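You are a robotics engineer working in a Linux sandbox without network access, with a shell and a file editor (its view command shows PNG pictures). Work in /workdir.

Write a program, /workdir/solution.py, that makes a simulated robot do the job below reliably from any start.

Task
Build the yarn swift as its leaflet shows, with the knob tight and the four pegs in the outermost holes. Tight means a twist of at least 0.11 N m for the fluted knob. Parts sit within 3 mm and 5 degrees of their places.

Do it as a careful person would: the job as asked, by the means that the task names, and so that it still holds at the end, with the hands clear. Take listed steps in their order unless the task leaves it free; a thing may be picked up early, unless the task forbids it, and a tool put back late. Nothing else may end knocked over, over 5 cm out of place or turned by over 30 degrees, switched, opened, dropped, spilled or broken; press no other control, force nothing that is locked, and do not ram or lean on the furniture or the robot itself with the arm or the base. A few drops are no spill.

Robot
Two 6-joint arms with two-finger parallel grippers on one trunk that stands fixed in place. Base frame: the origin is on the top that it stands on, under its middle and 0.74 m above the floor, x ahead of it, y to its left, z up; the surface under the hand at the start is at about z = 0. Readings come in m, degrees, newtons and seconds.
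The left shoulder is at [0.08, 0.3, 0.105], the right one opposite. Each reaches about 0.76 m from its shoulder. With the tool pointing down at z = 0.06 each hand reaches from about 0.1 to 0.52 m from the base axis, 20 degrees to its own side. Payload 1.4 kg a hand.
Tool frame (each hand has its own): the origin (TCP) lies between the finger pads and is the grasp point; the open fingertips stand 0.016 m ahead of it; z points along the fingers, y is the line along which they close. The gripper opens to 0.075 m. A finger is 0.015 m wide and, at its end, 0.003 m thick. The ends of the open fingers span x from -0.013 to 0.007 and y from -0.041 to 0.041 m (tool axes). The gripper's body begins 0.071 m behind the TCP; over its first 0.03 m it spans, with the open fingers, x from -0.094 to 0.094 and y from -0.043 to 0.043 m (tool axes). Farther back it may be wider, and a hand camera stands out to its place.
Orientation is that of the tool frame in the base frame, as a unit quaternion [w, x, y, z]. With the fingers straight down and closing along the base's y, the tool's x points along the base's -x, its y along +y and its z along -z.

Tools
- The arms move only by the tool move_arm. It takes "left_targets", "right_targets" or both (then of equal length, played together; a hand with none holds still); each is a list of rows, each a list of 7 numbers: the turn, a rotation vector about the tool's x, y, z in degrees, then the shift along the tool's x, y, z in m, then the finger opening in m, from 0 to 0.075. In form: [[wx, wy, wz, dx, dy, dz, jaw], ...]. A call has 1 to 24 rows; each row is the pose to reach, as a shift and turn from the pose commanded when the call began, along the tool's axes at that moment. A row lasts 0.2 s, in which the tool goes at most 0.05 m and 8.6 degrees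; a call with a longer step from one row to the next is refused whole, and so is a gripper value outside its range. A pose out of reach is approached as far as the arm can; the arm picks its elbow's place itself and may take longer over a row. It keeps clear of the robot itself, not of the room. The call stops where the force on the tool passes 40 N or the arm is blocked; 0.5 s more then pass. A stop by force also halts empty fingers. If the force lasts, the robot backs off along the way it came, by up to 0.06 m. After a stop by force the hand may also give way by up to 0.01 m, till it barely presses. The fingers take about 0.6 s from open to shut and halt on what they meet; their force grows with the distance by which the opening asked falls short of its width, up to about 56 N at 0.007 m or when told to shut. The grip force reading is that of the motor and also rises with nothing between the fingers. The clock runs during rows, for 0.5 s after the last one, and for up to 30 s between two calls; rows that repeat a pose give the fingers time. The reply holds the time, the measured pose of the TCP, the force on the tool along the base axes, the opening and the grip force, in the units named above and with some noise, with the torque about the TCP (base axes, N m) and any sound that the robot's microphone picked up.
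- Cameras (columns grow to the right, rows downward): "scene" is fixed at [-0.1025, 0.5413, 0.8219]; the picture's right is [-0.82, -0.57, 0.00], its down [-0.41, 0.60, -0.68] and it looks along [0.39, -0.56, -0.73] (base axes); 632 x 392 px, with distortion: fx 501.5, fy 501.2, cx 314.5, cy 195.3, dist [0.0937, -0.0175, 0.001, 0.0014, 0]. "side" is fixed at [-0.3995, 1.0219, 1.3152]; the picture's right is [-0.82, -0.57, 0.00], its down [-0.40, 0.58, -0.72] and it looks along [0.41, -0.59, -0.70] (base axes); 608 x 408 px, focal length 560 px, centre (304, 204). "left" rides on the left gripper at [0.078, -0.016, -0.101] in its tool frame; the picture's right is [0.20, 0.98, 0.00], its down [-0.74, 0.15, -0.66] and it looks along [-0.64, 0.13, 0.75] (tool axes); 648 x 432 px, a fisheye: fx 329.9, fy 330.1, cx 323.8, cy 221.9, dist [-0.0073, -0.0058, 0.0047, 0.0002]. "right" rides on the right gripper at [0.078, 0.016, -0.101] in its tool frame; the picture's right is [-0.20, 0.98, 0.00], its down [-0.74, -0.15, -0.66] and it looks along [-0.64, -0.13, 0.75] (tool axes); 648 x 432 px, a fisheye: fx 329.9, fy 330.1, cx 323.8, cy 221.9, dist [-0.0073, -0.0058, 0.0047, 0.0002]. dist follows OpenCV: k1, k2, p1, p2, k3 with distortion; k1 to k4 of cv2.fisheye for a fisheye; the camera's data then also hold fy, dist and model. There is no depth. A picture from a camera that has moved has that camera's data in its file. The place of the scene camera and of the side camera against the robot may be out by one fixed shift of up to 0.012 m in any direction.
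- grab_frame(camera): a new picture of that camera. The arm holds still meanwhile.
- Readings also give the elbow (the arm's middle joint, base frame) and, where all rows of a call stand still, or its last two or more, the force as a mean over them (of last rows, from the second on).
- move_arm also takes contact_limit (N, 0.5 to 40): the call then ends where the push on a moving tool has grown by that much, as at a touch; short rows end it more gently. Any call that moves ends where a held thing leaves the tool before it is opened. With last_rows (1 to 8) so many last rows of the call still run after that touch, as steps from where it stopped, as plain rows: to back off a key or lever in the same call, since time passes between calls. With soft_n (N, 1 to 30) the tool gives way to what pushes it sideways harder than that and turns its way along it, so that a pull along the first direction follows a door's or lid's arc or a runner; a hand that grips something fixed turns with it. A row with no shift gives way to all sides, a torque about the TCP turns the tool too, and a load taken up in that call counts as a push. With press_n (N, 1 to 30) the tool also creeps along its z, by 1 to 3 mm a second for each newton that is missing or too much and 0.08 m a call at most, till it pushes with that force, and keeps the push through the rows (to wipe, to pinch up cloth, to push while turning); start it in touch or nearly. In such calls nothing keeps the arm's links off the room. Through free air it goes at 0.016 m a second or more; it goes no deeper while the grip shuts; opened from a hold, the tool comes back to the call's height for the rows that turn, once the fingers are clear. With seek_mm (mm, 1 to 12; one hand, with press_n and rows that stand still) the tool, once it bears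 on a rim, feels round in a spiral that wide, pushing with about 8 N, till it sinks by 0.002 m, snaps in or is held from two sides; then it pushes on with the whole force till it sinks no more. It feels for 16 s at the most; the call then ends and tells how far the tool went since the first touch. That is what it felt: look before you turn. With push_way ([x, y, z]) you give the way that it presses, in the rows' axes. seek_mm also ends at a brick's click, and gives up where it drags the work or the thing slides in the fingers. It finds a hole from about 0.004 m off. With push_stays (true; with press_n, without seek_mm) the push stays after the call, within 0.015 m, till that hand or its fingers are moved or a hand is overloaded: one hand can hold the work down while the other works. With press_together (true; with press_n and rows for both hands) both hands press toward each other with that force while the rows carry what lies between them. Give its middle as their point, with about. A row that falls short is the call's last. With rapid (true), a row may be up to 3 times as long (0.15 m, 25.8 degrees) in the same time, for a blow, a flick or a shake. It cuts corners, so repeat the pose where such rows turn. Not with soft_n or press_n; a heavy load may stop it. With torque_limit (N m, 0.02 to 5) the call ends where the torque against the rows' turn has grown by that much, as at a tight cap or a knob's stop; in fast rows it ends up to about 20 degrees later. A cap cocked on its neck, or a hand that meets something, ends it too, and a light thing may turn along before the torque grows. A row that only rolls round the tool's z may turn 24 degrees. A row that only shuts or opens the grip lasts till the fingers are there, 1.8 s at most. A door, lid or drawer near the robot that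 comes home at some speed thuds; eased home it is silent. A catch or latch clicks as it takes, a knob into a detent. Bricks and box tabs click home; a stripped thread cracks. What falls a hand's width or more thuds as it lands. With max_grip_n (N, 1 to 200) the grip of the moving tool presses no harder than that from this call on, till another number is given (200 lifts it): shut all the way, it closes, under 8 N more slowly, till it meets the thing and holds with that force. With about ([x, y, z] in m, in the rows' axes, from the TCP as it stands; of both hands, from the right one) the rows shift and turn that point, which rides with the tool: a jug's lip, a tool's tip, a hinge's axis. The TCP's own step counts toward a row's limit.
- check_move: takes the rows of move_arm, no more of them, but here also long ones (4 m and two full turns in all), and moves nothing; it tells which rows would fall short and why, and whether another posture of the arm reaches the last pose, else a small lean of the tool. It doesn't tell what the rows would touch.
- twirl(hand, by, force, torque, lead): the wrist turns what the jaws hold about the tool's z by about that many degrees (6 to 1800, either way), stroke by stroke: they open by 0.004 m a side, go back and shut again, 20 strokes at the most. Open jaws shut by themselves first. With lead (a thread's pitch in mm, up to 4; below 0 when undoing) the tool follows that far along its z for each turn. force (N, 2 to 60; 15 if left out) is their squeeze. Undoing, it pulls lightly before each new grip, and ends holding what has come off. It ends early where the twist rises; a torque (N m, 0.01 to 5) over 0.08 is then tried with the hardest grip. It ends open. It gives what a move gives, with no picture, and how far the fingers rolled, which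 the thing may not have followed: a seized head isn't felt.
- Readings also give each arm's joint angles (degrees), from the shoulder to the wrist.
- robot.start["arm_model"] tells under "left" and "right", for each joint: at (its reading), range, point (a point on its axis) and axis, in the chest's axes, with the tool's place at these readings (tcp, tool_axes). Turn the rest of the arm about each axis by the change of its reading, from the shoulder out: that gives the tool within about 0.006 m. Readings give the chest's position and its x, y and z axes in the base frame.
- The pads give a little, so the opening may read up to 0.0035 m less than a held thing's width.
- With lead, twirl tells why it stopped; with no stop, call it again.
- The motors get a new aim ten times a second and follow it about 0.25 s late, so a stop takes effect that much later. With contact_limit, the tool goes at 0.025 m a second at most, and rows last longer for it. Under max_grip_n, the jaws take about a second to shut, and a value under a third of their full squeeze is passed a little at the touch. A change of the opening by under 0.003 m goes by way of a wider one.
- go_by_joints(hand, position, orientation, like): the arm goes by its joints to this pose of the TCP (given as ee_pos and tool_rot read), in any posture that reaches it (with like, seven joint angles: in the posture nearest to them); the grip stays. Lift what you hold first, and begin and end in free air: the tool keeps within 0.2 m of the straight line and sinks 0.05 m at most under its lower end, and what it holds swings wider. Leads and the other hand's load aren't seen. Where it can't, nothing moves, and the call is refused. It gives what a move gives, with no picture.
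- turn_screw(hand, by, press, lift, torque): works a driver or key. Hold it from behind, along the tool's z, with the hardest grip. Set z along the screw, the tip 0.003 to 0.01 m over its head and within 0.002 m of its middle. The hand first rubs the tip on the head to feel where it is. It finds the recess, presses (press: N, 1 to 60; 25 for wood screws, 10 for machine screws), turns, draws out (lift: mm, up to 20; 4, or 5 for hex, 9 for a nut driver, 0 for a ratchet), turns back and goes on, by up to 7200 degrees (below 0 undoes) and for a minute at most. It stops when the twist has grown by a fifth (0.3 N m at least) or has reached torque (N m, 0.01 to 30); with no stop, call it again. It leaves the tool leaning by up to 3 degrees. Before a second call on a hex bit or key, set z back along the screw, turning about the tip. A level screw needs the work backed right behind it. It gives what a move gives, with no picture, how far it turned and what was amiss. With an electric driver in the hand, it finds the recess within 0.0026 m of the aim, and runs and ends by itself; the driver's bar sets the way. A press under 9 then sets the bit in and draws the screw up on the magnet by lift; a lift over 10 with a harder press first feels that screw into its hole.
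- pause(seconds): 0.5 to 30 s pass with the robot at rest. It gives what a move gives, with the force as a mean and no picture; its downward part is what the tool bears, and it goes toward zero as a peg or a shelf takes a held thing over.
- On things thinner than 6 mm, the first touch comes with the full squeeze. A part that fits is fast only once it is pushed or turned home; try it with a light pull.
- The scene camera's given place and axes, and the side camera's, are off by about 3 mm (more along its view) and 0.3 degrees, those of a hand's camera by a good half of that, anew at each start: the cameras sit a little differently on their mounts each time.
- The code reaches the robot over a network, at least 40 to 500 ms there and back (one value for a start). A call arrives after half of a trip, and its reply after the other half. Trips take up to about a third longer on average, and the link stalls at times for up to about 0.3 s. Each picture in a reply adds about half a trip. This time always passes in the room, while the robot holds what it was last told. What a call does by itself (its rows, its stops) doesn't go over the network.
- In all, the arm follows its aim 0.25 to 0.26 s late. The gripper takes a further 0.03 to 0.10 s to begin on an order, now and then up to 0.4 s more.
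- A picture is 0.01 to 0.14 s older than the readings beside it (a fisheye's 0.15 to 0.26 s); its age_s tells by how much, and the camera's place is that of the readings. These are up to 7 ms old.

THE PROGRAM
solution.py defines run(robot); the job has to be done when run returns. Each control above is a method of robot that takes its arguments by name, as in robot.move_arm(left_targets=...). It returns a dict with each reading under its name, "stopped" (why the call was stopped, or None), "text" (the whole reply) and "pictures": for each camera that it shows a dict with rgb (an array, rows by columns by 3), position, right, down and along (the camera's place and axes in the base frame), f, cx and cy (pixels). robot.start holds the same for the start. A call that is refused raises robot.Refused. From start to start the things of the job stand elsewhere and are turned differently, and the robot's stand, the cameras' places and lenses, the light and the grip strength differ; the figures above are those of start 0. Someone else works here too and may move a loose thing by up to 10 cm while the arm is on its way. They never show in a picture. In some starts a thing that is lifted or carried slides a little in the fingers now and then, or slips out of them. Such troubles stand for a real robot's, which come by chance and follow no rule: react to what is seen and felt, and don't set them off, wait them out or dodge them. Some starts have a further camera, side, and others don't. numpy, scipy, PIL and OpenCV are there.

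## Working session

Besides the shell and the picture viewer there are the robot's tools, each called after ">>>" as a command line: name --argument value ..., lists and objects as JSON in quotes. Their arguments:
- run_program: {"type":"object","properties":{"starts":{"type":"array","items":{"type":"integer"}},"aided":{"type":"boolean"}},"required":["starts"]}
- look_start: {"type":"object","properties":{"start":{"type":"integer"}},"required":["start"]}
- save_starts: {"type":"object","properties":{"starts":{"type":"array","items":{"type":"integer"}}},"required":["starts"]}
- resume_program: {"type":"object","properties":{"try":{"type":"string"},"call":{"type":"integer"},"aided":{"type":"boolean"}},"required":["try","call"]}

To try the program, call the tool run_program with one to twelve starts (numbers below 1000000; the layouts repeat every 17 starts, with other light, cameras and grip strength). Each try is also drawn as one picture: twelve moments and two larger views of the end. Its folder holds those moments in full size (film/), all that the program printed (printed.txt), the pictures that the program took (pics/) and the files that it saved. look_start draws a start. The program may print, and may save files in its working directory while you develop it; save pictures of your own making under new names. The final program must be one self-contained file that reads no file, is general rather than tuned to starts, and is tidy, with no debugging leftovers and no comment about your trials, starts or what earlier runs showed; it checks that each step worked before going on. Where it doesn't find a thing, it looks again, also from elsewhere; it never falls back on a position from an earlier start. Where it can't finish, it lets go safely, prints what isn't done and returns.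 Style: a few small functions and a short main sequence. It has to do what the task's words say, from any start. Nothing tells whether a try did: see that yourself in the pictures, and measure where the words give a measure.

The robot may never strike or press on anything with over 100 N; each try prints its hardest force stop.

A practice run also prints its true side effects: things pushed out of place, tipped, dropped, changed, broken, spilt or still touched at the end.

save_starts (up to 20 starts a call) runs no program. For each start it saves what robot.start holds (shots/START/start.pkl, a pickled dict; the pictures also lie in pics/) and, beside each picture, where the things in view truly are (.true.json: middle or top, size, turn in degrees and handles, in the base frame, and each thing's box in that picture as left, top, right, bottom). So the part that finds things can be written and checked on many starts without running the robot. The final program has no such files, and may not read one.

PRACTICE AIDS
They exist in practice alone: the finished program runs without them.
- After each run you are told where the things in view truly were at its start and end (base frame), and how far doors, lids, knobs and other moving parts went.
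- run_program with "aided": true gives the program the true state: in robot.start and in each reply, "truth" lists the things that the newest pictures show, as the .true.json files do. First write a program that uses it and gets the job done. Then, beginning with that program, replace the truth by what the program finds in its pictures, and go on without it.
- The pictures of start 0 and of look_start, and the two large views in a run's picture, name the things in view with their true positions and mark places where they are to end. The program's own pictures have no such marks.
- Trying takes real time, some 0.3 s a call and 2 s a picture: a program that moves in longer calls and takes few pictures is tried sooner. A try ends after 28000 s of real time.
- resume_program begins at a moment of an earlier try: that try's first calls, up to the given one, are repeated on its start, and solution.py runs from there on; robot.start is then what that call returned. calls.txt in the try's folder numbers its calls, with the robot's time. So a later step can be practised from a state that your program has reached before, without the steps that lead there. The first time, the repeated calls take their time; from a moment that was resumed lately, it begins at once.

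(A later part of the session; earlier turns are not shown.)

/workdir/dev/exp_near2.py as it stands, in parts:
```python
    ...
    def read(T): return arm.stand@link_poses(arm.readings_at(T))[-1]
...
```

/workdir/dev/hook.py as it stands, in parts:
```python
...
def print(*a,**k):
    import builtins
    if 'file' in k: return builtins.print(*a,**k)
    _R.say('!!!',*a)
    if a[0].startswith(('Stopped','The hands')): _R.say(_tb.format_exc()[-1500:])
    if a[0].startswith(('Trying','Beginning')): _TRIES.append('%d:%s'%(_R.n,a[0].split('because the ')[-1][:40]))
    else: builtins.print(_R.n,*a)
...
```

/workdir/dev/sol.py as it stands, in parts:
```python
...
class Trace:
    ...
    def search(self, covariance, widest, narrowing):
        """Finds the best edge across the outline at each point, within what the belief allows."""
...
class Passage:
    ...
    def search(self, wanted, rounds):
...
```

```bash
cd /workdir/dev; sed -n 1,330p src/50_plan.py
```

```text
# ---------------------------------------------------------------- free space and paths

FINGER_BALLS = np.array([[0, 1, 9, 6], [-3, 3, -2, 9], [-8, 6, -17, 13], [-8, 10, -38, 16],
                         [-30, 10, -36, 16], [-10, 12, -60, 18], [-42, 12, -58, 18]]) / 1000
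HAND_BALLS = np.array([[x, y, -74, 24] for x in (-10, -44, -74) for y in (-22, 22)]
                      + [[-44, 0, -112, 40], [-44, 0, -160, 45], [35, 0, -112, 22]]) / 1000
LINK_BALLS = {1: np.array([[0, 0, z, 42] for z in (80, 140, 200, 264)]) / 1000,
              2: np.array([[x, 0, 60, 45] for x in (60, 120, 180, 245)]) / 1000,
              3: np.array([[40, 0, -20, 45], [66, 0, -74, 45]]) / 1000}
TRUNK = [drum(None, 0.06, 0, 0.045), drum(None, 0.03, 0, 1)]
ARM_BASE = [Solid(None, 0.075, 0.2, 0.036, 0.052, 0.005),
            drum(None, 0.044, 0.04, 0.145), drum(None, 0.056, 0.065, 0.11)]
FEASIBLE, SNUG, ROOMY, AMPLE, ARMS_APART = 0.003, 0.006, 0.02, 0.025, 0.045
METRES_PER_DEGREE = 0.002


def balls_of(part):
    """Balls that fill a part, as rows of centre and radius."""
    if part.kind == "peg":
        return np.array([[0, 0, z, 0.008] for z in np.linspace(0.008, 0.115, 7)])
    _, width, height = part.solids[0].half
    if part.is_long:
        return np.array([[x, y, height, height] for x in np.linspace(-0.21, 0.21, 22) for y in (-0.007, 0.007)])
    return np.array([[x, y, 0.01, 0.01] for radius in np.arange(width - 0.01, 0, -0.03)
                     for x, y, _ in ring(radius, 4 + int(radius / 0.004))])


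def moved(poses, balls):
    centres = apply(poses, balls[:, :3])
    return np.concatenate([centres, np.broadcast_to(balls[:, 3:], centres.shape[:-1] + (1,))], -1)


def robot_balls(arm, tools, jaw):
    """The balls of the hand and those of the other links, for these poses of the tool."""
    fingers = FINGER_BALLS + [0, jaw / 2, 0, 0]
    hand = np.vstack([fingers, fingers * [1, -1, 1, 1], HAND_BALLS, [*origin(arm.mount), 0.028]])
    links = link_poses(arm.readings_at(tools) + arm.errors())
    return moved(tools, hand), np.concatenate([moved(arm.base.pose @ links[k], balls)
                                               for k, balls in LINK_BALLS.items()], -2)


def gaps(these, those):
    """The least distance between two sets of balls."""
    squares = ((these[..., :, None, :3] - those[..., None, :, :3]) ** 2).sum(-1)
    return (np.sqrt(squares) - these[..., :, None, 3] - those[..., None, :, 3]).min((-1, -2))


class Space:
    """What one arm has to keep clear of: all that rises above the floor, but for the skipped parts."""

    def __init__(self, world, arm, skip=(), floor=-1.0):
        self.arm, self.room, self.floor = arm, world.room, floor
        solids = [(shift(), solid) for solid in TRUNK]
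        solids += [(laid_flat(each.base.pose), solid) for each in world.arms for solid in ARM_BASE]
        solids += [(part.pose, solid) for part in world.known() for solid in part.solids
                   if not any(part.rides_on(other) for other in skip)]
        self.solids = []
        for pose, solid in solids:
            middle, half = apply(pose, [solid.middle])[0], abs(pose[:3, :3]) @ solid.half
            if middle[Z] + half[Z] > floor:
                self.solids.append((inv(pose), solid, middle - half, middle + half))
        other = next(other for other in world.arms if other is not arm)
        self.other = np.vstack(robot_balls(other, tool_at(other, other.park), 0.06))

    def clearance(self, balls, apart=0.0):
        """The least distance of each set of balls from all obstacles, up to what is ample. The other arm
        is to be kept this much farther off."""
        flat = balls.reshape(-1, 4)
        centres, radii = flat[:, :3], flat[:, 3]
        nearest = self.room.distance(centres) if self.room else np.ones(len(flat))
        if self.floor < 0:
            nearest = np.minimum(nearest, centres[:, Z])
        reach, height = radii + AMPLE, centres[:, Z] - radii - AMPLE
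        for seen, solid, low, high in self.solids:
            near = np.flatnonzero(height < high[Z])
            outside = np.maximum(low[:2] - centres[near, :2], centres[near, :2] - high[:2]).max(1)
            near = near[outside < reach[near]]
            nearest[near] = np.minimum(nearest[near], solid.distance(apply(seen, centres[near])))
        low, high = self.other[:, :3].min(0) - 0.045 - apart, self.other[:, :3].max(0) + 0.045 + apart
        near = np.flatnonzero(((centres > low - reach[:, None]) & (centres < high + reach[:, None])).all(1))
        nearest[near] = np.minimum(nearest[near], gaps(flat[near, None] * [1, 1, 1, 0], self.other) - apart)
        return np.minimum((nearest - radii).reshape(balls.shape[:-1]).min(-1), AMPLE)

    def margin(self, tools, jaw, load=None):
        """How far these tool poses are from a joint's limit or from touching something.
        The load is given as balls."""
        joints = self.arm.readings_at(tools)
        spare = np.nan_to_num(np.minimum(joints - JOINT_LOW, JOINT_HIGH - joints).min(-1), nan=-60)
        margin = (spare - 1) * METRES_PER_DEGREE
        reached = spare > -5
        hand, links = robot_balls(self.arm, tools[reached], jaw)
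        free = np.minimum(self.clearance(np.concatenate([hand, links[:, 2:]], 1), ARMS_APART),
                          gaps(hand[:, -1:], links[:, :3]))
        if load is not None:
            load = np.broadcast_to(load, tools.shape[:-2] + load.shape[-2:])[reached]
            free = np.min([free, self.clearance(load), gaps(load, links[:, :4])], 0)
        margin[reached] = np.minimum(margin[reached], free)
        return margin


def posture_of(arm, tool):
    """Bearing, distance and height of the tool from the shoulder, and its heading, tilt and lean."""
    x, y, _ = origin(tool) - origin(arm.stand)
    heading, pitch, lean = Rotation.from_matrix((tool @ DOWN)[:3, :3]).as_euler("ZYX", degrees=True)
    bearing = angle_of(y, x)
    return np.array([bearing, np.hypot(x, y), origin(tool)[Z], wrap(heading - bearing), -pitch, lean])


def tool_at(arm, postures):
    bearing, distance, height, heading, tilt, lean = np.moveaxis(np.asarray(postures, float), -1, 0)
    return (shift(*origin(arm.stand)[:2]) @ turn(Z, bearing) @ shift(distance, 0, height)
            @ turn(Z, heading) @ turn(Y, -tilt) @ turn(X, lean) @ DOWN)


POSTURE_METRES = np.array([0.006, 1, 1, 0.003, 0.003, 0.003])


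def between(corners, count):
    """Postures along the straight pieces from corner to corner."""
    share = np.arange(1, count + 1)[:, None] / count
    pieces = corners[..., :-1, None, :] * (1 - share) + corners[..., 1:, None, :] * share
    return pieces.reshape(corners.shape[:-2] + (-1, 6))


def distances(these, those):
    return cdist(these * POSTURE_METRES, those * POSTURE_METRES)


def tips_of(paths):
    return np.array([path[-1] for path in paths])


def length_of(corners):
    return norm(np.diff(corners, axis=0) * POSTURE_METRES, axis=1).sum()


class Passage:
    """The search for a free path between two poses: a tree grows from each end till the two meet."""

    def __init__(self, space, start, goal, jaw, load):
        self.space, self.jaw, self.load = space, jaw, load
        self.ends = np.array([posture_of(space.arm, start), posture_of(space.arm, goal)])
        self.at_ends, self.random = self.margin(self.ends), np.random.default_rng(0)

    def margin(self, postures):
        tools = tool_at(self.space.arm, postures)
        return self.space.margin(tools, self.jaw, None if self.load is None else moved(tools, self.load))

    def advance(self, starts, goals, wanted, longest=9.0):
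        """How far each straight piece keeps the wanted margin, as a share. Near a cramped end less is wanted."""
        lengths = norm((goals - starts) * POSTURE_METRES, axis=1)
        counts = np.int32(lengths / 0.012) + 1
        piece, step = np.nonzero(np.arange(counts.max()) < np.minimum(counts, longest / 0.012)[:, None])
        shares = (step + 1) / counts[piece]
        postures = starts[piece] + shares[:, None] * (goals - starts)[piece]
        allowed = (self.at_ends - 0.002 + 0.1 * distances(postures, self.ends)).min(1)
        blocked = self.margin(postures) < np.minimum(allowed, wanted)
        reached = np.minimum(longest / 0.012 // 1 / counts, 1)
        np.minimum.at(reached, piece[blocked], (step / counts[piece])[blocked])
        return reached

    def grow(self, tree, aims, wanted, longest):
        """Extends a tree, a list of paths from its end, toward the aims. Gives the new paths."""
        tips = tips_of(tree)
        nearest = distances(aims, tips).argmin(1)
        shares = self.advance(tips[nearest], aims, wanted, longest)
        paths = [tree[k] + [aim + (1 - share) * (tips[k] - aim)] for k, aim, share in zip(nearest, aims, shares)]
        tree += [path for path, share in zip(paths, shares) if share > 0]
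        return paths, shares

    def frontier(self, tree, other, wanted):
        """Aims around a tree that are free, lie on new ground and lead toward the other tree."""
        low = [self.ends[:, 0].min() - 40, 0.1, 0.05, -120, -10, -20]
        high = [self.ends[:, 0].max() + 40, 0.55, 0.34, 120, 45, 20]
        aims = self.random.normal(self.random.choice(tips_of(tree), 300), 0.05 / POSTURE_METRES).clip(low, high)
        promise = distances(aims, tips_of(tree)).min(1) - 0.3 * distances(aims, tips_of(other)).min(1)
        return aims[np.argsort(10 * np.maximum(wanted - self.margin(aims), 0) - promise)[:30]]

    def search(self, wanted, rounds):
        trees = [[[end]] for end in self.ends]
        for k in range(rounds):
            tree, other = trees[k % 2], trees[1 - k % 2]
            paths, _ = self.grow(tree, self.frontier(tree, other, wanted), wanted, 0.15)
            links, shares = self.grow(other, tips_of(paths), wanted, 0.6)
            found = [np.array(path + link[-2::-1]) for path, link, share in zip(paths, links, shares) if share == 1]
            if found:
                return min(found, key=length_of)[::1 - 2 * (k % 2)]

    def shorten(self, corners, wanted):
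        for _ in range(5):
            path = np.vstack([corners[:1], between(corners, 4)])
            first, last = np.sort(self.random.integers(len(path), size=(2, 30)), 0)
            free = self.advance(path[first], path[last], wanted) == 1
            kept = np.arange(len(path)) % 4 == 0
            cuts = [np.vstack([path[:i][kept[:i]], path[[i, j]], path[j + 1:][kept[j + 1:]]])
                    for i, j in zip(first[free], last[free])]
            corners = min([corners] + cuts, key=lambda cut: length_of(cut) + 0.01 * len(cut))
        return corners


def plan_path(space, start, goal, jaw, load=None):
    """The corners of a free path and its margin, as roomy as one is found; None if there is none."""
    passage = Passage(space, start, goal, jaw, load)
    if passage.advance(passage.ends[:1], passage.ends[1:], ROOMY) == 1:
        return passage.ends[1:], ROOMY
    for wanted, rounds in ((ROOMY, 16), (0.013, 40), (0.007, 120)):
        corners = passage.search(wanted, rounds)
        if corners is not None:
            return passage.shorten(corners, wanted)[1:], wanted
    return None


# ---------------------------------------------------------------- grips and routes

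class Handling:
    """How a kind of part is held: the grips on it, best first, and the turns that leave it the same."""

    def __init__(self, width, height, opening, lift,
                 offsets=(0,), tilts=(10, 20, 0, 30, -10, -20), leans=(0,), step=15):
        self.width, self.opening, self.lift = width, opening, lift
        i, j, k = np.indices((len(offsets), len(leans), len(tilts))).reshape(3, -1)
        self.grips = (shift(np.take(offsets, i), 0, height) @ turn(Y, -np.take(tilts, k))
                      @ turn(X, np.take(leans, j)) @ DOWN)
        self.dislike = 0.001 * (2 * i + 5 * (j > 0) + k)
        self.turns = turn(Z, np.arange(0, 360, step))

    def fits(self, width):
        return -0.005 < width - self.width < 0.0025


BAR = Handling(BAR_WIDTH, 0.018, 0.06, 0.05, (0.032, -0.034, -0.048), (10, 0, 20, -10, 30, -20), step=180)
HANDLING = {"lower arm": BAR, "upper arm": BAR,
            "foot": Handling(0.01, 0.074, 0.04, 0.04, tilts=(10, 20, 0, 30)),
            "spacer": Handling(0.0476, 0.018, 0.074, 0.05),
            "washer": Handling(0.0372, 0.0175, 0.064, 0.05),
            "knob": Handling(0.036, 0.02, 0.062, 0.05),
            "peg": Handling(0.0208, 0.115, 0.042, 0.035, tilts=(20, 15, 25, 10, 30))}
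BAR_ANYWHERE = Handling(BAR_WIDTH, 0.018, 0.06, 0.05, (0.06, -0.06, 0.1, -0.1, 0.15, -0.15), step=180)
SLIDING = {"lower arm": BAR_ANYWHERE, "upper arm": BAR_ANYWHERE,
           "spacer": Handling(0.0476, 0.025, 0.068, 0.035, tilts=(10, -15, 30), leans=(0, 14, -14), step=6),
           "washer": Handling(0.0372, 0.0185, 0.058, 0.035, tilts=(10, -15, 30), leans=(0, 6, -6), step=6),
           "knob": Handling(0.036, 0.028, 0.056, 0.035, tilts=(10, -15, 30), leans=(0, 20, -20), step=6)}
BOLT_END = Handling(0.008, 0.095, 0.04, 0.03, tilts=(10, 0, 20))
TIGHT_KNOB = Handling(0.036, 0.0975, 0.062, 0.04, tilts=(10, 0, 20))
STACK = {"spacer": 0.026, "lower arm": 0.048, "upper arm": 0.048, "washer": 0.068, "knob": 0.085}


class Seat:
    """A place for a part: its pose in a parent, and how high above it the part begins to slide in."""

    def __init__(self, parent, offset, entry):
        self.parent, self.offset, self.entry = parent, offset, entry
        self.hover = max(entry + 0.016, 0.032)

    @property
    def pose(self):
        return self.parent.pose @ self.offset

    def moved(self, step):
        return Seat(self.parent, self.offset @ step, self.entry)


def seat_of(part):
    return Seat(part.parent, part.offset, HANDLING[part.kind].lift - 0.016)


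def table_seat(world, pose):
    return Seat(world.table, pose, 0.024)


def bolt_seat(world, part, heading=0.0):
    """The place of a part on the bolt. The upper arm lies across the lower one."""
    height = STACK[part.kind]
    if part is world.upper:
        return Seat(world.lower, turn(Z, 90), BOLT_TOP - height)
    return Seat(world.foot, shift(z=height) @ turn(Z, heading - heading_of(world.foot.pose)), BOLT_TOP - height)


def hole_seats(world, places):
    return [Seat(bar, shift(x, 0, 0.005), 0.015) for bar in (world.lower, world.upper) for x in places]


def pegs_to_do(world):
    """The pegs that are not yet in an outermost hole, and the holes that are left."""
    holes = hole_seats(world, BAR_HOLES[:2])
    inside = np.array([[norm(origin(peg.pose - hole.pose)) < 0.005 for hole in holes] for peg in world.pegs])
    return list(compress(world.pegs, ~inside.any(1))), list(compress(holes, ~inside.any(0)))


def sight_line(eyes, targets):
    """Points on the way from the camera to a small part, as balls."""
    shares = np.linspace(0.1, 0.9, 9)[:, None]
    points = shares * eyes[..., None, :] + (1 - shares) * targets[..., None, :]
    return np.concatenate([points, np.zeros(points.shape[:-1] + (1,))], -1)


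def rate(world, arm, part, seats, loaded, grips):
    """Margins for taking a part from seats or, if loaded, for putting it there; by seat, grip and turn."""
    handling, bulky = HANDLING[part.kind], part.kind != "peg"
    poses = np.array([seat.pose for seat in seats])[:, None, None] @ handling.turns
    skip = [part, world.foot] if bulky and seats[0].parent.rides_on(world.foot) else [part]
    space, margin = Space(world, arm, skip, floor=origin(poses)[..., Z].min() + 0.003), ROOMY
    for rise in (seats[0].hover, 0):
        tools = shift(z=rise) @ poses @ grips[:, None]
        load = moved(shift(z=rise) @ poses, balls_of(part)) if bulky and (loaded or rise) else None
        margin = np.minimum(margin, space.margin(tools, handling.opening, load))
        if rise and bulky and not (loaded or part.is_long):
            margin = np.minimum(margin, space.clearance(sight_line(origin(tools @ arm.mount), origin(poses))))
    return margin - 0.001 * (np.nan_to_num(arm.readings_at(tools)[..., 5]) / 90) ** 2


def rate_both(world, part, seats, loaded):
    """The margins with the best turn, by arm, seat and grip."""
    grips = HANDLING[part.kind].grips
    return np.array([rate(world, arm, part, seats, loaded, grips).max(2) for arm in world.arms])


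def swing_of(arm, tools):
    """The heading of the tool, counted on as the arm has to turn it."""
    x, y, _ = np.moveaxis(origin(tools) - origin(arm.stand), -1, 0)
    return angle_of(y, x) + wrap(angle_of(-tools[..., X, Y], tools[..., Y, Y]) - angle_of(y, x))


class Moves:
    """All ways to take a part to some seats, laid out by arm, seat, grip, turn in taking and turn in putting."""

    def __init__(self, world, part, seats):
        self.world, self.part, self.seats, self.handling = world, part, seats, HANDLING[part.kind]
```

```bash
cd /workdir/runs; for d in 02[3-9]_* 03[0-9]_*; do [ -f $d/trace.txt ] || continue; grep -E 'LOOK (put>)?slide_down.*kno\*' $d/trace.txt | sed -E "s/^ *([0-9]+).*inhand/$d \1 inhand/" | cut -c1-190; done | awk '{print}' | sed -E 's/inhand \[[^]]*\]//; s/tilt [0-9.]+\/[0-9]+//g' | head -90
```

```text
023_start53 197  off [0.4 0.2 -1.2] knob err [1.5 1.3 -0.9]  foot err [1.0 0.9 0.3] 
023_start54 378  off [0.9 -0.5 -1.1] knob err [-2.9 0.6 -1.2]  foot err [-3.5 1.1 -0.1] 
026_start50 222  off [-0.1 -0.3 -1.2] knob err [-0.3 0.2 -1.1]  foot err [-0.2 0.4 0.1] 
026_start54 202  off [1.2 -0.8 -1.4] knob err [-1.6 -0.2 -0.9]  foot err [-2.8 0.5 0.5] 
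027_start52 219  off [1.4 -1.2 -1.8] knob err [-0.4 -0.7 -1.4]  foot err [-1.9 0.5 0.4] 
027_start55 189  off [1.7 -1.1 -1.7] knob err [4.2 1.1 -0.9]  foot err [2.5 2.0 0.8] 
027_start56 203  off [0.3 0.3 -1.2] knob err [-0.6 -0.1 -1.1]  foot err [-0.8 -0.5 0.1] 
027_start57 194  off [1.0 1.1 -0.6] knob err [-0.8 0.5 -0.2]  foot err [-1.7 -0.5 0.4] 
027_start57 204  off [1.5 0.5 -0.6] knob err [-0.1 -0.6 -0.2]  foot err [-1.5 -1.1 0.4] 
027_start59 240  off [1.5 0.4 -1.9] knob err [-0.6 -0.3 -1.6]  foot err [-1.9 -0.6 0.3] 
027_start61 324  off [0.0 0.3 -0.2] knob err [-0.1 -0.3 -0.3]  foot err [-0.1 -0.4 -0.0] 
027_start63 222  off [0.1 0.1 -1.4] knob err [-0.7 1.9 -1.1]  foot err [-0.6 1.8 0.2] 
027_start64 220  off [0.2 -0.8 -1.7] knob err [2.2 -0.9 -1.0]  foot err [2.0 -0.1 0.7] 
028_start68 175  off [0.0 -0.1 -1.7] knob err [0.8 0.5 -1.1]  foot err [0.9 0.4 0.6] 
028_start70 199  off [-0.4 0.1 -1.4] knob err [-2.0 0.9 -1.1]  foot err [-1.7 0.8 0.3] 
028_start75 185  off [1.2 0.7 -1.7] knob err [-1.1 1.3 -0.9]  foot err [-2.3 0.5 0.8] 
028_start77 191  off [0.5 0.3 -0.9] knob err [3.2 -1.7 -0.6]  foot err [2.5 -2.1 0.3] 
028_start78 201  off [1.3 0.5 -1.3] knob err [0.9 -1.8 -1.0]  foot err [-0.3 -2.3 0.3] 
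028_start82 166  off [0.5 0.7 -1.2] knob err [2.6 1.5 -0.8]  foot err [2.1 0.7 0.4] 
028_start83 176  off [0.9 -0.2 -2.0] knob err [-4.6 2.0 -1.6]  foot err [-5.4 2.3 0.4] 
030_start60 192  off [1.9 0.9 -0.8] knob err [3.2 -1.3 -0.5]  foot err [1.2 -2.1 0.3] 
030_start75 191  off [0.8 0.3 -1.7] knob err [-0.2 -0.2 -0.9]  foot err [-1.1 -0.6 0.8] 
030_start79 209  off [0.5 0.7 -1.5] knob err [-0.5 0.6 -1.6]  foot err [-0.7 -0.2 -0.2] 
035_start60 39  off [0.0 -0.2 -1.4] knob err [1.3 -1.2 -2.4]  foot err [1.3 -1.3 -0.0] 
036_start101 214  off [0.2 0.0 -0.2] knob err [1.2 1.4 -0.3]  foot err [1.2 1.3 -0.1] 
036_start85 187  off [0.9 1.2 -0.5] knob err [0.1 1.9 -1.2]  foot err [-0.7 0.8 0.3] 
036_start86 242  off [0.1 0.2 -1.3] knob err [1.2 0.2 -1.4]  foot err [1.1 -0.0 -0.1] 
036_start87 190  off [0.1 -0.0 -1.1] knob err [1.1 -0.1 -0.9]  foot err [1.1 0.0 0.2] 
036_start88 226  off [-0.9 -0.8 2.8] knob err [2.6 -0.5 -0.8]  foot err [0.7 -0.6 0.4] 
036_start89 190  off [1.9 -1.3 -1.1] knob err [5.0 -1.4 -0.2]  foot err [3.2 -0.4 0.9] 
036_start91 205  off [0.5 -0.0 -1.2] knob err [1.3 -0.3 -0.8]  foot err [0.6 -0.3 0.4] 
036_start93 170  off [0.7 0.3 -1.6] knob err [-0.2 1.2 -1.0]  foot err [-0.9 0.8 0.6] 
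036_start97 199  off [0.3 0.2 -1.7] knob err [-1.0 2.1 -1.4]  foot err [-1.3 1.9 0.3] 
036_start98 203  off [1.8 0.2 -1.4] knob err [2.9 -0.2 -0.7]  foot err [1.2 -0.6 0.8] 
036_start99 172  off [-0.4 -0.4 -1.6] knob err [0.5 1.8 -0.7]  foot err [0.8 2.1 0.9] 
```

```bash
cd /workdir/runs; awk '$1>=226 && $1<=246' 036_start88/trace.txt | grep LOOK | cut -c1-220; echo; awk '$1>=190 && $1<=206' 027_start57/trace.txt | cut -c1-200 | grep -E 'LOOK|!!!'; echo; python - <<'E'
import glob,re
import numpy as np
from collections import defaultdict
last=defaultdict(list)
for d in sorted(glob.glob('/workdir/runs/02[6-9]_*')+glob.glob('/workdir/runs/03*')):
    try: L=open(d+'/trace.txt').read().splitlines()
    except: continue
    prev=None
    for l in L:
        if 'LOOK' in l and 'slide_down' in l:
            m=re.search(r'off \[(\S+) (\S+) (\S+)\] (\w+(?: arm)?) err',l)
            if m: prev=(m.group(4),float(m.group(3)))
        elif 'LOOK' in l and 'check_seat' in l and prev:
            last[prev[0]].append(prev[1]); prev=None
for k,v in last.items(): print(k,np.sort(v))
E
```

```text
226   441   LOOK slide_down foo100/40 upp99/119 low98/60 blo100/40 spa0/8 was79/46 kno*95/46 peg100/15 peg100/32  inhand [5.9 0.3 21.6] off [-0.9 -0.8 2.8] knob err [2.6 -0.5 -0.8] tilt 0.2/1 foot err [0.7 -0.6 0.4] tilt
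230   447   LOOK check_seat foo100/40 upp99/118 low95/68 blo100/40 spa0/6 was92/46 kno0/40 peg100/27 peg100/40 knob err [57.8 6.2 59.4] tilt 0.2/180 foot err [-0.0 -0.7 0.4] tilt 0.2/0
235   460   LOOK pick foo100/40 upp100/50 low98/93 blo100/40 spa0/8 was72/40 kno0/40 peg100/62 peg100/61 peg100/40 peg100/5 knob err [58.3 6.5 59.4] tilt 0.2/180
237   462   LOOK pick foo100/40 upp99/48 low99/108 blo100/40 spa0/9 was79/47 kno0/40 peg100/64 peg98/62 peg100/37 knob err [58.5 6.8 59.3] tilt 0.2/180
244   479   LOOK pick foo100/40 upp99/117 low97/68 blo100/30 spa0/4 was97/40 kno0/40 knob err [58.1 6.0 59.3] tilt 0.2/180
246   482   LOOK pick foo100/40 upp99/119 low95/68 blo100/37 spa0/5 was96/47 kno0/40 knob err [57.4 5.8 59.3] tilt 0.2/180

191   344   LOOK align foo97/39 low88/51 upp97/75 spa0/19 was67/44 kno*48/45 peg96/25 peg91/45 guess 0 0.74 inhand [8.7 -0.3 17.0] off [0.3 -0.2 11.9] knob err [-1.5 0.1 -0.8] tilt 0.4/1 foot err [-1.
194   352   LOOK slide_down foo100/27 low85/40 upp99/62 spa13/22 was71/40 kno*39/46 peg100/28 peg92/53 guess 0 0.65 inhand [8.6 -0.3 17.0] off [1.0 1.1 -0.6] knob err [-0.8 0.5 -0.2] tilt 0.6/0 foot e
194   352 !!! Trying again, because the knob does not lie well in the hand.
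197   362   LOOK align foo97/34 low98/40 upp98/105 blo63/40 spa0/6 was86/45 kno*45/46 peg100/47 peg100/26 peg100/35 guess 0 0.72 inhand [8.6 -0.2 17.1] off [0.7 2.4 31.9] knob err [-0.5 -0.5 0.3] tilt
201   371   LOOK align foo100/40 low100/40 upp99/94 blo96/30 spa0/8 was73/40 kno*52/46 peg100/40 peg100/14 peg100/46 guess 0 0.76 inhand [8.6 -0.2 17.0] off [-1.1 0.8 10.8] knob err [-0.4 -0.1 0.2] ti
204   379   LOOK slide_down foo100/40 low98/40 upp99/83 blo89/19 spa0/9 was79/40 kno*47/46 peg100/40 peg100/11 peg100/29 guess 0 0.72 inhand [8.6 -0.2 17.0] off [1.5 0.5 -0.6] knob err [-0.1 -0.6 -0.2

spacer [-5.6 -4.3 -3.9 -3.6 -3.5 -3.2 -3.2 -3.  -3.  -3.  -3.  -3.  -2.9 -2.9
 -2.9 -2.8 -2.8 -2.5 -2.5 -2.5 -2.1 -1.1 -1.  -1.  -1.  -0.9 -0.9 -0.8
 -0.6 -0.5  0.1  0.8  0.8  0.9]
lower arm [-7.8 -2.2 -0.7 -0.7 -0.6 -0.5 -0.4 -0.4 -0.3 -0.2 -0.1 -0.1 -0.1 -0.1
  0.   0.   0.   0.1  0.1  0.2  0.2  0.2  0.3  0.3  0.3  0.3  0.4  0.7
  0.8  1.   1.8  2. ]
upper arm [-0.5  0.2  0.3  0.5  0.7  0.7  0.8  0.8  0.9  0.9  1.   1.   1.   1.
  1.   1.1  1.1  1.1  1.1  1.1  1.1  1.2  1.3  1.4  1.5  1.5  1.5  1.6
  1.9  2.3  2.3  2.9]
washer [-3.  -1.9  0.   0.2  0.3  0.3  0.3  0.4  0.4  0.7  0.8  0.8  0.8  0.9
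  0.9  1.   1.   1.   1.3  1.3  1.3  1.4  1.4  1.4  1.4  1.4  1.5  1.5
  1.7  2.6  3.   4.6]
knob [-2.  -1.9 -1.8 -1.7 -1.7 -1.7 -1.7 -1.7 -1.7 -1.6 -1.6 -1.5 -1.4 -1.4
 -1.4 -1.4 -1.4 -1.3 -1.3 -1.2 -1.2 -1.2 -1.2 -1.1 -1.1 -0.9 -0.8 -0.6
 -0.5 -0.2 -0.2  2.8]
```

```bash
cd /workdir/dev; sed -n 330,548p src/50_plan.py
```

```text
        self.world, self.part, self.seats, self.handling = world, part, seats, HANDLING[part.kind]
        self.arms = [arm for arm in world.arms if part.parent is arm.tool]
        if self.arms:
            self.grips, self.turns, self.least = inv(part.offset)[None], np.eye(4)[None], 0
            self.taking = np.full((1, 1, 1, 1, 1), ROOMY)
        else:
            self.arms, self.least = world.arms, FEASIBLE
            self.grips, self.turns = self.handling.grips, self.handling.turns
            self.taking = self.rate([seat_of(part)], False)[..., None]
        self.putting = self.rate(seats, True)[:, :, :, None]
        starts = part.pose @ self.turns @ self.grips[:, None]
        self.ends = np.array([seat.pose for seat in seats])[:, None, None] @ self.handling.turns @ self.grips[:, None]
        self.swing = np.array([swing_of(arm, self.ends)[:, :, None] - swing_of(arm, starts)[..., None]
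                               for arm in self.arms])
        self.margin = np.minimum(self.taking, self.putting)
        if self.handling is BAR:
            self.margin = np.minimum(self.margin, ROOMY * ramp(abs(self.swing), 220, 100))

    def rate(self, seats, loaded):
        return np.array([rate(self.world, arm, self.part, seats, loaded, self.grips) for arm in self.arms])

    def roominess(self, taken_early=-1.0):
        """The best margin. A way with a stop in between is never roomy, least of all for a long part."""
        taking = max(self.taking.max(), taken_early)
        return max(self.margin.max(), min(taking, self.putting.max(), FEASIBLE if self.handling is BAR else SNUG))

    def best(self, onward, failures):
        """The roomiest move that has a free path, as arm, grip, seat and turn there. After a failure
        some chance makes for another choice."""
        margin = np.minimum(self.margin, np.reshape(onward, (-1, 1, 1, 1)))
        score = margin + 0.1 * (self.taking + self.putting) - 5e-6 * abs(self.swing)
        score -= self.handling.dislike[:len(self.grips), None, None]
        chances = map(np.random.default_rng(failures).random, score.shape)
        score += 0.001 * min(failures, 3) * sum(np.meshgrid(*chances, indexing="ij", sparse=True))
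        score[margin < self.least] = -1
        for _ in range(4):
            a, s, g, t, u = best = np.unravel_index(np.argmax(score), score.shape)
            grip, seat = self.turns[t] @ self.grips[g], self.seats[s]
            if score[best] > -1 and self.has_path(self.arms[a], grip, shift(z=seat.hover) @ self.ends[s, g, u]):
                return self.arms[a], grip, seat, self.handling.turns[u] @ inv(self.turns[t])
            score[a][abs(self.swing[a] - self.swing[best]) < 45] = -1

    def has_path(self, arm, grip, goal):
        start = shift(z=self.handling.lift * (self.part.parent is not arm.tool)) @ self.part.pose @ grip
        load = moved(inv(grip), balls_of(self.part))
        return plan_path(Space(self.world, arm, [self.part]), start, goal, self.handling.width, load) is not None


def stopovers(world, part):
    """Free places where a part can be put down on the way, to be taken anew or by the other hand."""
    if part.kind == "peg":
        seats = hole_seats(world, BAR_HOLES[2:])
        seats += [Seat(world.block, shift(x, 0, 0.009), 0.015) for x in BLOCK_HOLES]
        return [seat for seat in seats
                if all(norm(origin(seat.pose) - origin(peg.pose)) > 0.02 for peg in world.pegs if peg is not part)]
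    yaws = np.arange(0, 180, 15) if HANDLING[part.kind] is BAR else [0]
    poses = (shift(*np.mgrid[0.2:0.45:0.04, -0.4:0.41:0.04])[:, :, None] @ turn(Z, yaws)).reshape(-1, 4, 4)
    clear = room_for(world, part, poses)
    poses = np.random.default_rng(0).permutation(poses[clear >= min(ROOMY, clear.max())])[:80]
    return [table_seat(world, pose) for pose in poses]


def onward_margins(world, part, stops, goals):
    """The margin for taking a part from each stop straight to one of the goals."""
    putting = rate_both(world, part, goals, True).max(1, keepdims=True)
    return np.minimum(rate_both(world, part, stops, False), putting).max((0, 2))


def plan_move(world, part, goals, failures):
    """The next move of a part: to a goal, or else to a stopover."""
    move = goals and Moves(world, part, goals).best(ROOMY, failures)
    if not move and (stops := stopovers(world, part)):
        move = Moves(world, part, stops).best(onward_margins(world, part, stops, goals) if goals else ROOMY, failures)
    if not move:
        raise Trouble(f"no hand can bring the {part.kind} to its place")
    return move


def slides(start, ends):
    """Poses along the straight ways on the table from one pose to others, by share of the way and by end."""
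    shares = np.linspace(0, 1, 9)[:, None]
    steps = shift(*np.moveaxis(shares[..., None] * origin(ends - start), -1, 0))
    return steps @ start @ turn(Z, shares * wrap(heading_of(ends) - heading_of(start)))


def room_for(world, part, poses):
    """The clearance that a thing, with all that is on it, has in these poses."""
    balls = np.vstack([moved(inv(part.pose) @ rider.pose, balls_of(rider)) for rider in world.riders(part)])
    return Space(world, world.arms[0], [part], floor=0.003).clearance(moved(poses, balls))


def plan_drag(world, part, end):
    """The margin, arm, handling and grip for sliding a part, or the foot with the arms on it, to a pose."""
    handling = SLIDING.get(part.kind, TIGHT_KNOB if world.knob.rides_on(part) else BOLT_END)
    way = slides(part.pose, end[None])
    tools = np.vstack([shift(z=handling.lift) @ way[[0, -1]], way])[:, None] @ handling.turns[:, None] @ handling.grips
    margins = np.array([Space(world, arm, [part], floor=0.003).margin(tools, handling.opening).min(0)
                        for arm in world.arms])
    a, t, g = best = np.unravel_index(np.argmax(np.minimum(margins, ROOMY) - handling.dislike), margins.shape)
    margin = min(margins[best], room_for(world, part, way[2:]).min())
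    return margin, world.arms[a], handling, handling.turns[t] @ handling.grips[g]


def ease_of_lifting(world, part, poses):
    return rate_both(world, part, [table_seat(world, pose) for pose in poses], False).max((0, 2))


def choose_pull(world, part):
    """A pose nearby to which a part can be slid, and from which it is easy to lift; None if there is none."""
    x, y, yaw = np.random.default_rng(0).normal(size=(3, 1000))
    ends = part.pose @ shift(0.05 * x, 0.04 * y) @ turn(Z, 10 * yaw * part.is_long)
    cost = 0.001 * norm([x, y, yaw], axis=0)
    room = np.minimum(room_for(world, part, slides(part.pose, ends)[2::2]).min(0) + SNUG,
                      room_for(world, part, shift(z=0.035) @ ends))
    tried = np.argsort(cost - np.minimum(room, ROOMY))[:40]
    sliding = np.array([plan_drag(world, part, end)[0] for end in ends[tried]])
    lifting = ease_of_lifting(world, part, ends[tried])
    margins = np.where(sliding < 0, -1, np.minimum(sliding + SNUG, lifting))
    return ends[tried[np.argmax(margins + 0.3 * lifting - cost[tried])]] if margins.max() > SNUG else None


def unease(margins):
    return (1 - np.minimum(margins, ROOMY) / ROOMY) ** 3


def stands_at(world, site):
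    """Whether the foot need not be moved for this site. Its heading counts once the lower arm is on it."""
    step = to_twist(inv(world.foot.pose) @ site)
    return norm(step[:2]) < 0.01 and (abs(step[5]) < 2 or not world.lower.rides_on(world.foot))


def pretend_stacked(world, part, site):
    if not part.rides_on(world.foot):
        seat = bolt_seat(world, part, heading_of(site))
        part.parent, part.offset = seat.parent, seat.offset


def site_unease(world, site):
    """How cramped the steps that are left will be, if the foot has this pose and the lower arm is laid along it."""
    saved, foot, margins = world.belief.save(), world.foot, []
    if not stands_at(world, site):
        margins.append(plan_drag(world, foot, site)[0] if world.lower.rides_on(foot)
                       else Moves(world, foot, [table_seat(world, site)]).roominess())
        if margins[0] < FEASIBLE:
            return np.inf
    loose = [part for part in (world.lower, world.upper, world.washer, world.knob) if not part.rides_on(foot)]
    early = [-1 if part.is_long else ease_of_lifting(world, part, part.pose[None])[0] for part in loose]
    foot.offset = site
    for part, margin in zip(loose, early):
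        margins.append(Moves(world, part, [bolt_seat(world, part, heading_of(site))]).roominess(margin))
        pretend_stacked(world, part, site)
    direct, putting = rate_pegs(world, *pegs_to_do(world))
    margins = np.r_[margins, np.maximum(np.sort(direct, axis=0)[-2:][0], np.minimum(putting, SNUG))]
    world.belief.restore(saved)
    return unease(margins).sum() + 2 * (margins < FEASIBLE).sum()


def better_places(world, part, site):
    """Places to which a small part should go before the cross shuts it in; none if it may stay."""
    saved, goals = world.belief.save(), [bolt_seat(world, part)]
    world.foot.offset = site
    for bar in (world.lower, world.upper):
        pretend_stacked(world, bar, site)
    shut_in = ease_of_lifting(world, part, part.pose[None])[0] < SNUG
    stops = stopovers(world, part) if shut_in else []
    margins = onward_margins(world, part, stops, goals) if stops else np.zeros(1)
    world.belief.restore(saved)
    return list(compress(stops, margins > margins.max() - 0.005))


def rate_pegs(world, pegs, holes):
    """The margins for taking each peg straight to each hole, and those for each hole as such."""
    taking = np.hstack([rate_both(world, peg, [seat_of(peg)], False) for peg in pegs])
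    putting = rate_both(world, pegs[0], holes, True)
    return np.minimum(taking[:, :, None], putting[:, None]).max((0, 3)), putting.max((0, 2))


def guess_unease(world, sites):
    """A quick measure of how cramped the cross is on these sites, and how far from the shoulders."""
    spin = heading_of(world.lower.offset) * world.lower.rides_on(world.foot)
    sites = sites @ turn(Z, spin)
    cross = np.vstack(moved(shift(z=0.048) @ turn(Z, [0, 90]), balls_of(world.lower)))[::3]
    balls = moved(sites, np.vstack([cross, balls_of(world.foot)[:21]]))
    room = Space(world, world.arms[0], [world.foot], floor=0.003).clearance(balls)
    for part in (world.washer, world.knob):
        if not part.rides_on(world.foot):
            room = np.minimum(room, norm(balls[..., :2] - origin(part.pose)[:2], axis=-1).min(-1) - 0.025)
    points = apply(sites, [[0, 0, 0], [0.2, 0, 0], [-0.2, 0, 0], [0, 0.2, 0], [0, -0.2, 0]])
    reach = np.min([norm(points[..., :2] - origin(arm.stand)[:2], axis=-1) for arm in world.arms], 0)
    return unease(room) + unease([0.45, 0.505, 0.505, 0.505, 0.505] - reach).sum(-1)


def choose_site(world):
    """The pose of the foot in which the cross fits in and all can be reached. The foot stays where it is
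    if that leaves enough room. Held by the knob, it is only turned clockwise."""
    steps, turns = np.mgrid[-10:11, -10:11].reshape(2, -1).T * 0.015, np.arange(-90, 90, 5)
    sites = shift(*steps.T)[:, None] @ laid_flat(world.foot.pose) @ turn(Z, turns)
    way = norm(steps, axis=1)[:, None]
    cost = np.tile(0.15 * (way > 0) + 2 * way + 0.1 * (way > 0.046), len(turns))
    if world.lower.rides_on(world.foot):
        cost = 0.6 * (way + abs(turns) > 0) + 2 * way + 0.002 * abs(turns)
        cost[:, turns > 0] += 100 * world.knob.rides_on(world.foot)
    guess, best = np.tile(guess_unease(world, sites[:, :18]), 2) + cost, (np.inf, world.foot.pose)
    for _ in range(60):
        k, h = np.unravel_index(np.argmin(guess), guess.shape)
        if best[0] < guess[k, h] + 0.05:
            break
        best = min(best, (site_unease(world, sites[k, h]) + cost[k, h], sites[k, h]), key=itemgetter(0))
        guess[np.ix_(norm(steps - steps[k], axis=1) < 0.025, abs(wrap(2 * (turns - turns[h]))) < 15)] += 0.05
        guess[k, h] = np.inf
    return best[1]


def choose_park(world, arm):
    """A posture out of the way, as far to the arm's own side as there is room; at best with the elbow drawn in."""
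    postures = np.array([[arm.side * bearing, 0.17, 0.2, 0, 30, 0] for bearing in range(-30, 61, 5)]
                        + [[arm.side * 60, 0.2, 0.2, 0, 25, 0], [arm.side * 60, 0.23, 0.2, 0, 20, 0]])
    margins = Space(world, arm).margin(tool_at(arm, postures), 0.06)
    return postures[np.argmax(np.minimum(margins, ROOMY) + 1e-5 * np.arange(len(margins)))]
```

```bash
cd /workdir/dev; grep -nE '!!!|===' ../runs/036_start90/trace.txt | cut -c1-200; cat t_base4.py; cat exp_near2.py | head -60
```

```text
24: 28    40 === DRAG lower arm [139.6 238.8 0.0] by [32.0 -29.8 0.0 -0.0 0.0 -2.4]
32: 35    65 !!! Beginning the step anew, because the left arm was stopped (left hand out of reach, approached as far as the arm can).
33: 35    65 === DRAG lower arm [139.7 238.9 -0.0] by [32.0 -29.8 0.0 0.0 -0.0 -2.4]
40: 41    75 !!! Beginning the step anew, because the left arm was stopped (left hand out of reach, approached as far as the arm can).
41: 41    75 === DRAG lower arm [139.6 238.4 -0.0] by [32.0 -29.8 -0.0 -0.0 -0.0 -2.4]
48: 47    85 !!! Stopped, because the left arm was stopped (left hand out of reach, approached as far as the arm can). Not done: the spacer, the lower arm, the upper arm, the washer, the knob, the peg
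59:    _FOCUS[:]=[part]; _SEAT[:]=[]; _R.say('=== DRAG',part.kind,_v(origin(part.pose)),'by',_v(to_twist(inv(part.pose)@end)*[1000,1000,1000,1,1,1],1)); return _drag(world,hands,part,end)
78: 48    87 !!! retries 2 35:left arm was stopped (left hand out of r 41:left arm was stopped (left hand out of r calls 48 sim 87 real 163
exec(open('t_base3.py').read().split("names=")[0])
cam=moved(TT,np.array([[*origin(lm),0.028]])); B=np.concatenate([H,cam],1); C=B[...,:3]-[0.06,0.3,0]; R=B[...,3]
LK=moved(stand@L[1],LINK_BALLS[1])[:,:3]; own=gaps(cam,LK)
w=np.where(np.arange(len(y))>=n0,2,1)
def gap(p):
    p=p/1000; g=np.minimum(np.minimum(box(C,*p[:4]),cyl(C,p[4],0.04,p[5])),Solid.distance(type('S',(),dict(middle=np.array([0,0,p[7]]),core=np.array([0,0,max(p[8]-p[9],0)]),corner=p[6],edge=p[9])),C))-R
    return np.minimum(g.min(1),own+p[10])
def loss(p):
    g=gap(p)/0.003; return (w*np.logaddexp(0,np.where(y,-g,g))).sum()
b=[(20,40),(80,115),(30,45),(45,60),(20,50),(60,160),(40,80),(80,130),(10,60),(0,50),(-15,15)]
r=differential_evolution(loss,b,maxiter=40,popsize=8,seed=0); print(r.x.round(),r.fun,((gap(r.x)>0)!=y).sum(),len(y))
g=gap(r.x); print('ok min',np.sort(g[y])[:8],'bad max',np.sort(g[~y])[-12:])
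for lo in np.arange(-0.012,0.02,0.003):
    s=(g>=lo)&(g<lo+0.003); print('%.3f'%lo,s.sum(),y[s].sum(),'| near',s[n0:].sum(),y[n0:][s[n0:]].sum())

def _experiment(W,H):
    import pickle
    h=H[0]; arm=h.arm; robot=h.robot.robot; out=[]; part=W.knob
    here=arm.stand@link_poses(h.command)[-1]
    def read(T): return arm.stand@link_poses(arm.readings_at(T))[-1]
    for lean in (0,12,-12,20,-20,28):
      for tilt in (10,0,-10,-20,-30):
        for hd in range(-120,121,15):
          for z in (0.025,0.06):
            p=posture_of(arm,part.pose); p[2:]=z,hd,tilt,lean; T=tool_at(arm,p)
            m=Space(W,arm,[part],floor=0.003).margin(T[None],0.056)[0]
            if m<-0.012: continue
            far=tool_at(arm,p+[0,0.07,0.01,0,0,0])
            if np.isnan(arm.readings_at(far)).any(): continue
            rows=[[*np.roll(to_twist(inv(here)@read(t)),3).tolist(),0.056] for t in (far,T)]
            try: text=robot.check_move(left_targets=rows)['text']
            except robot.Refused as e: text='REFUSED '+str(e)
            out.append((p,m,read(T),text))
    pickle.dump(out,open('near.pkl','wb')); print(len(out))
```

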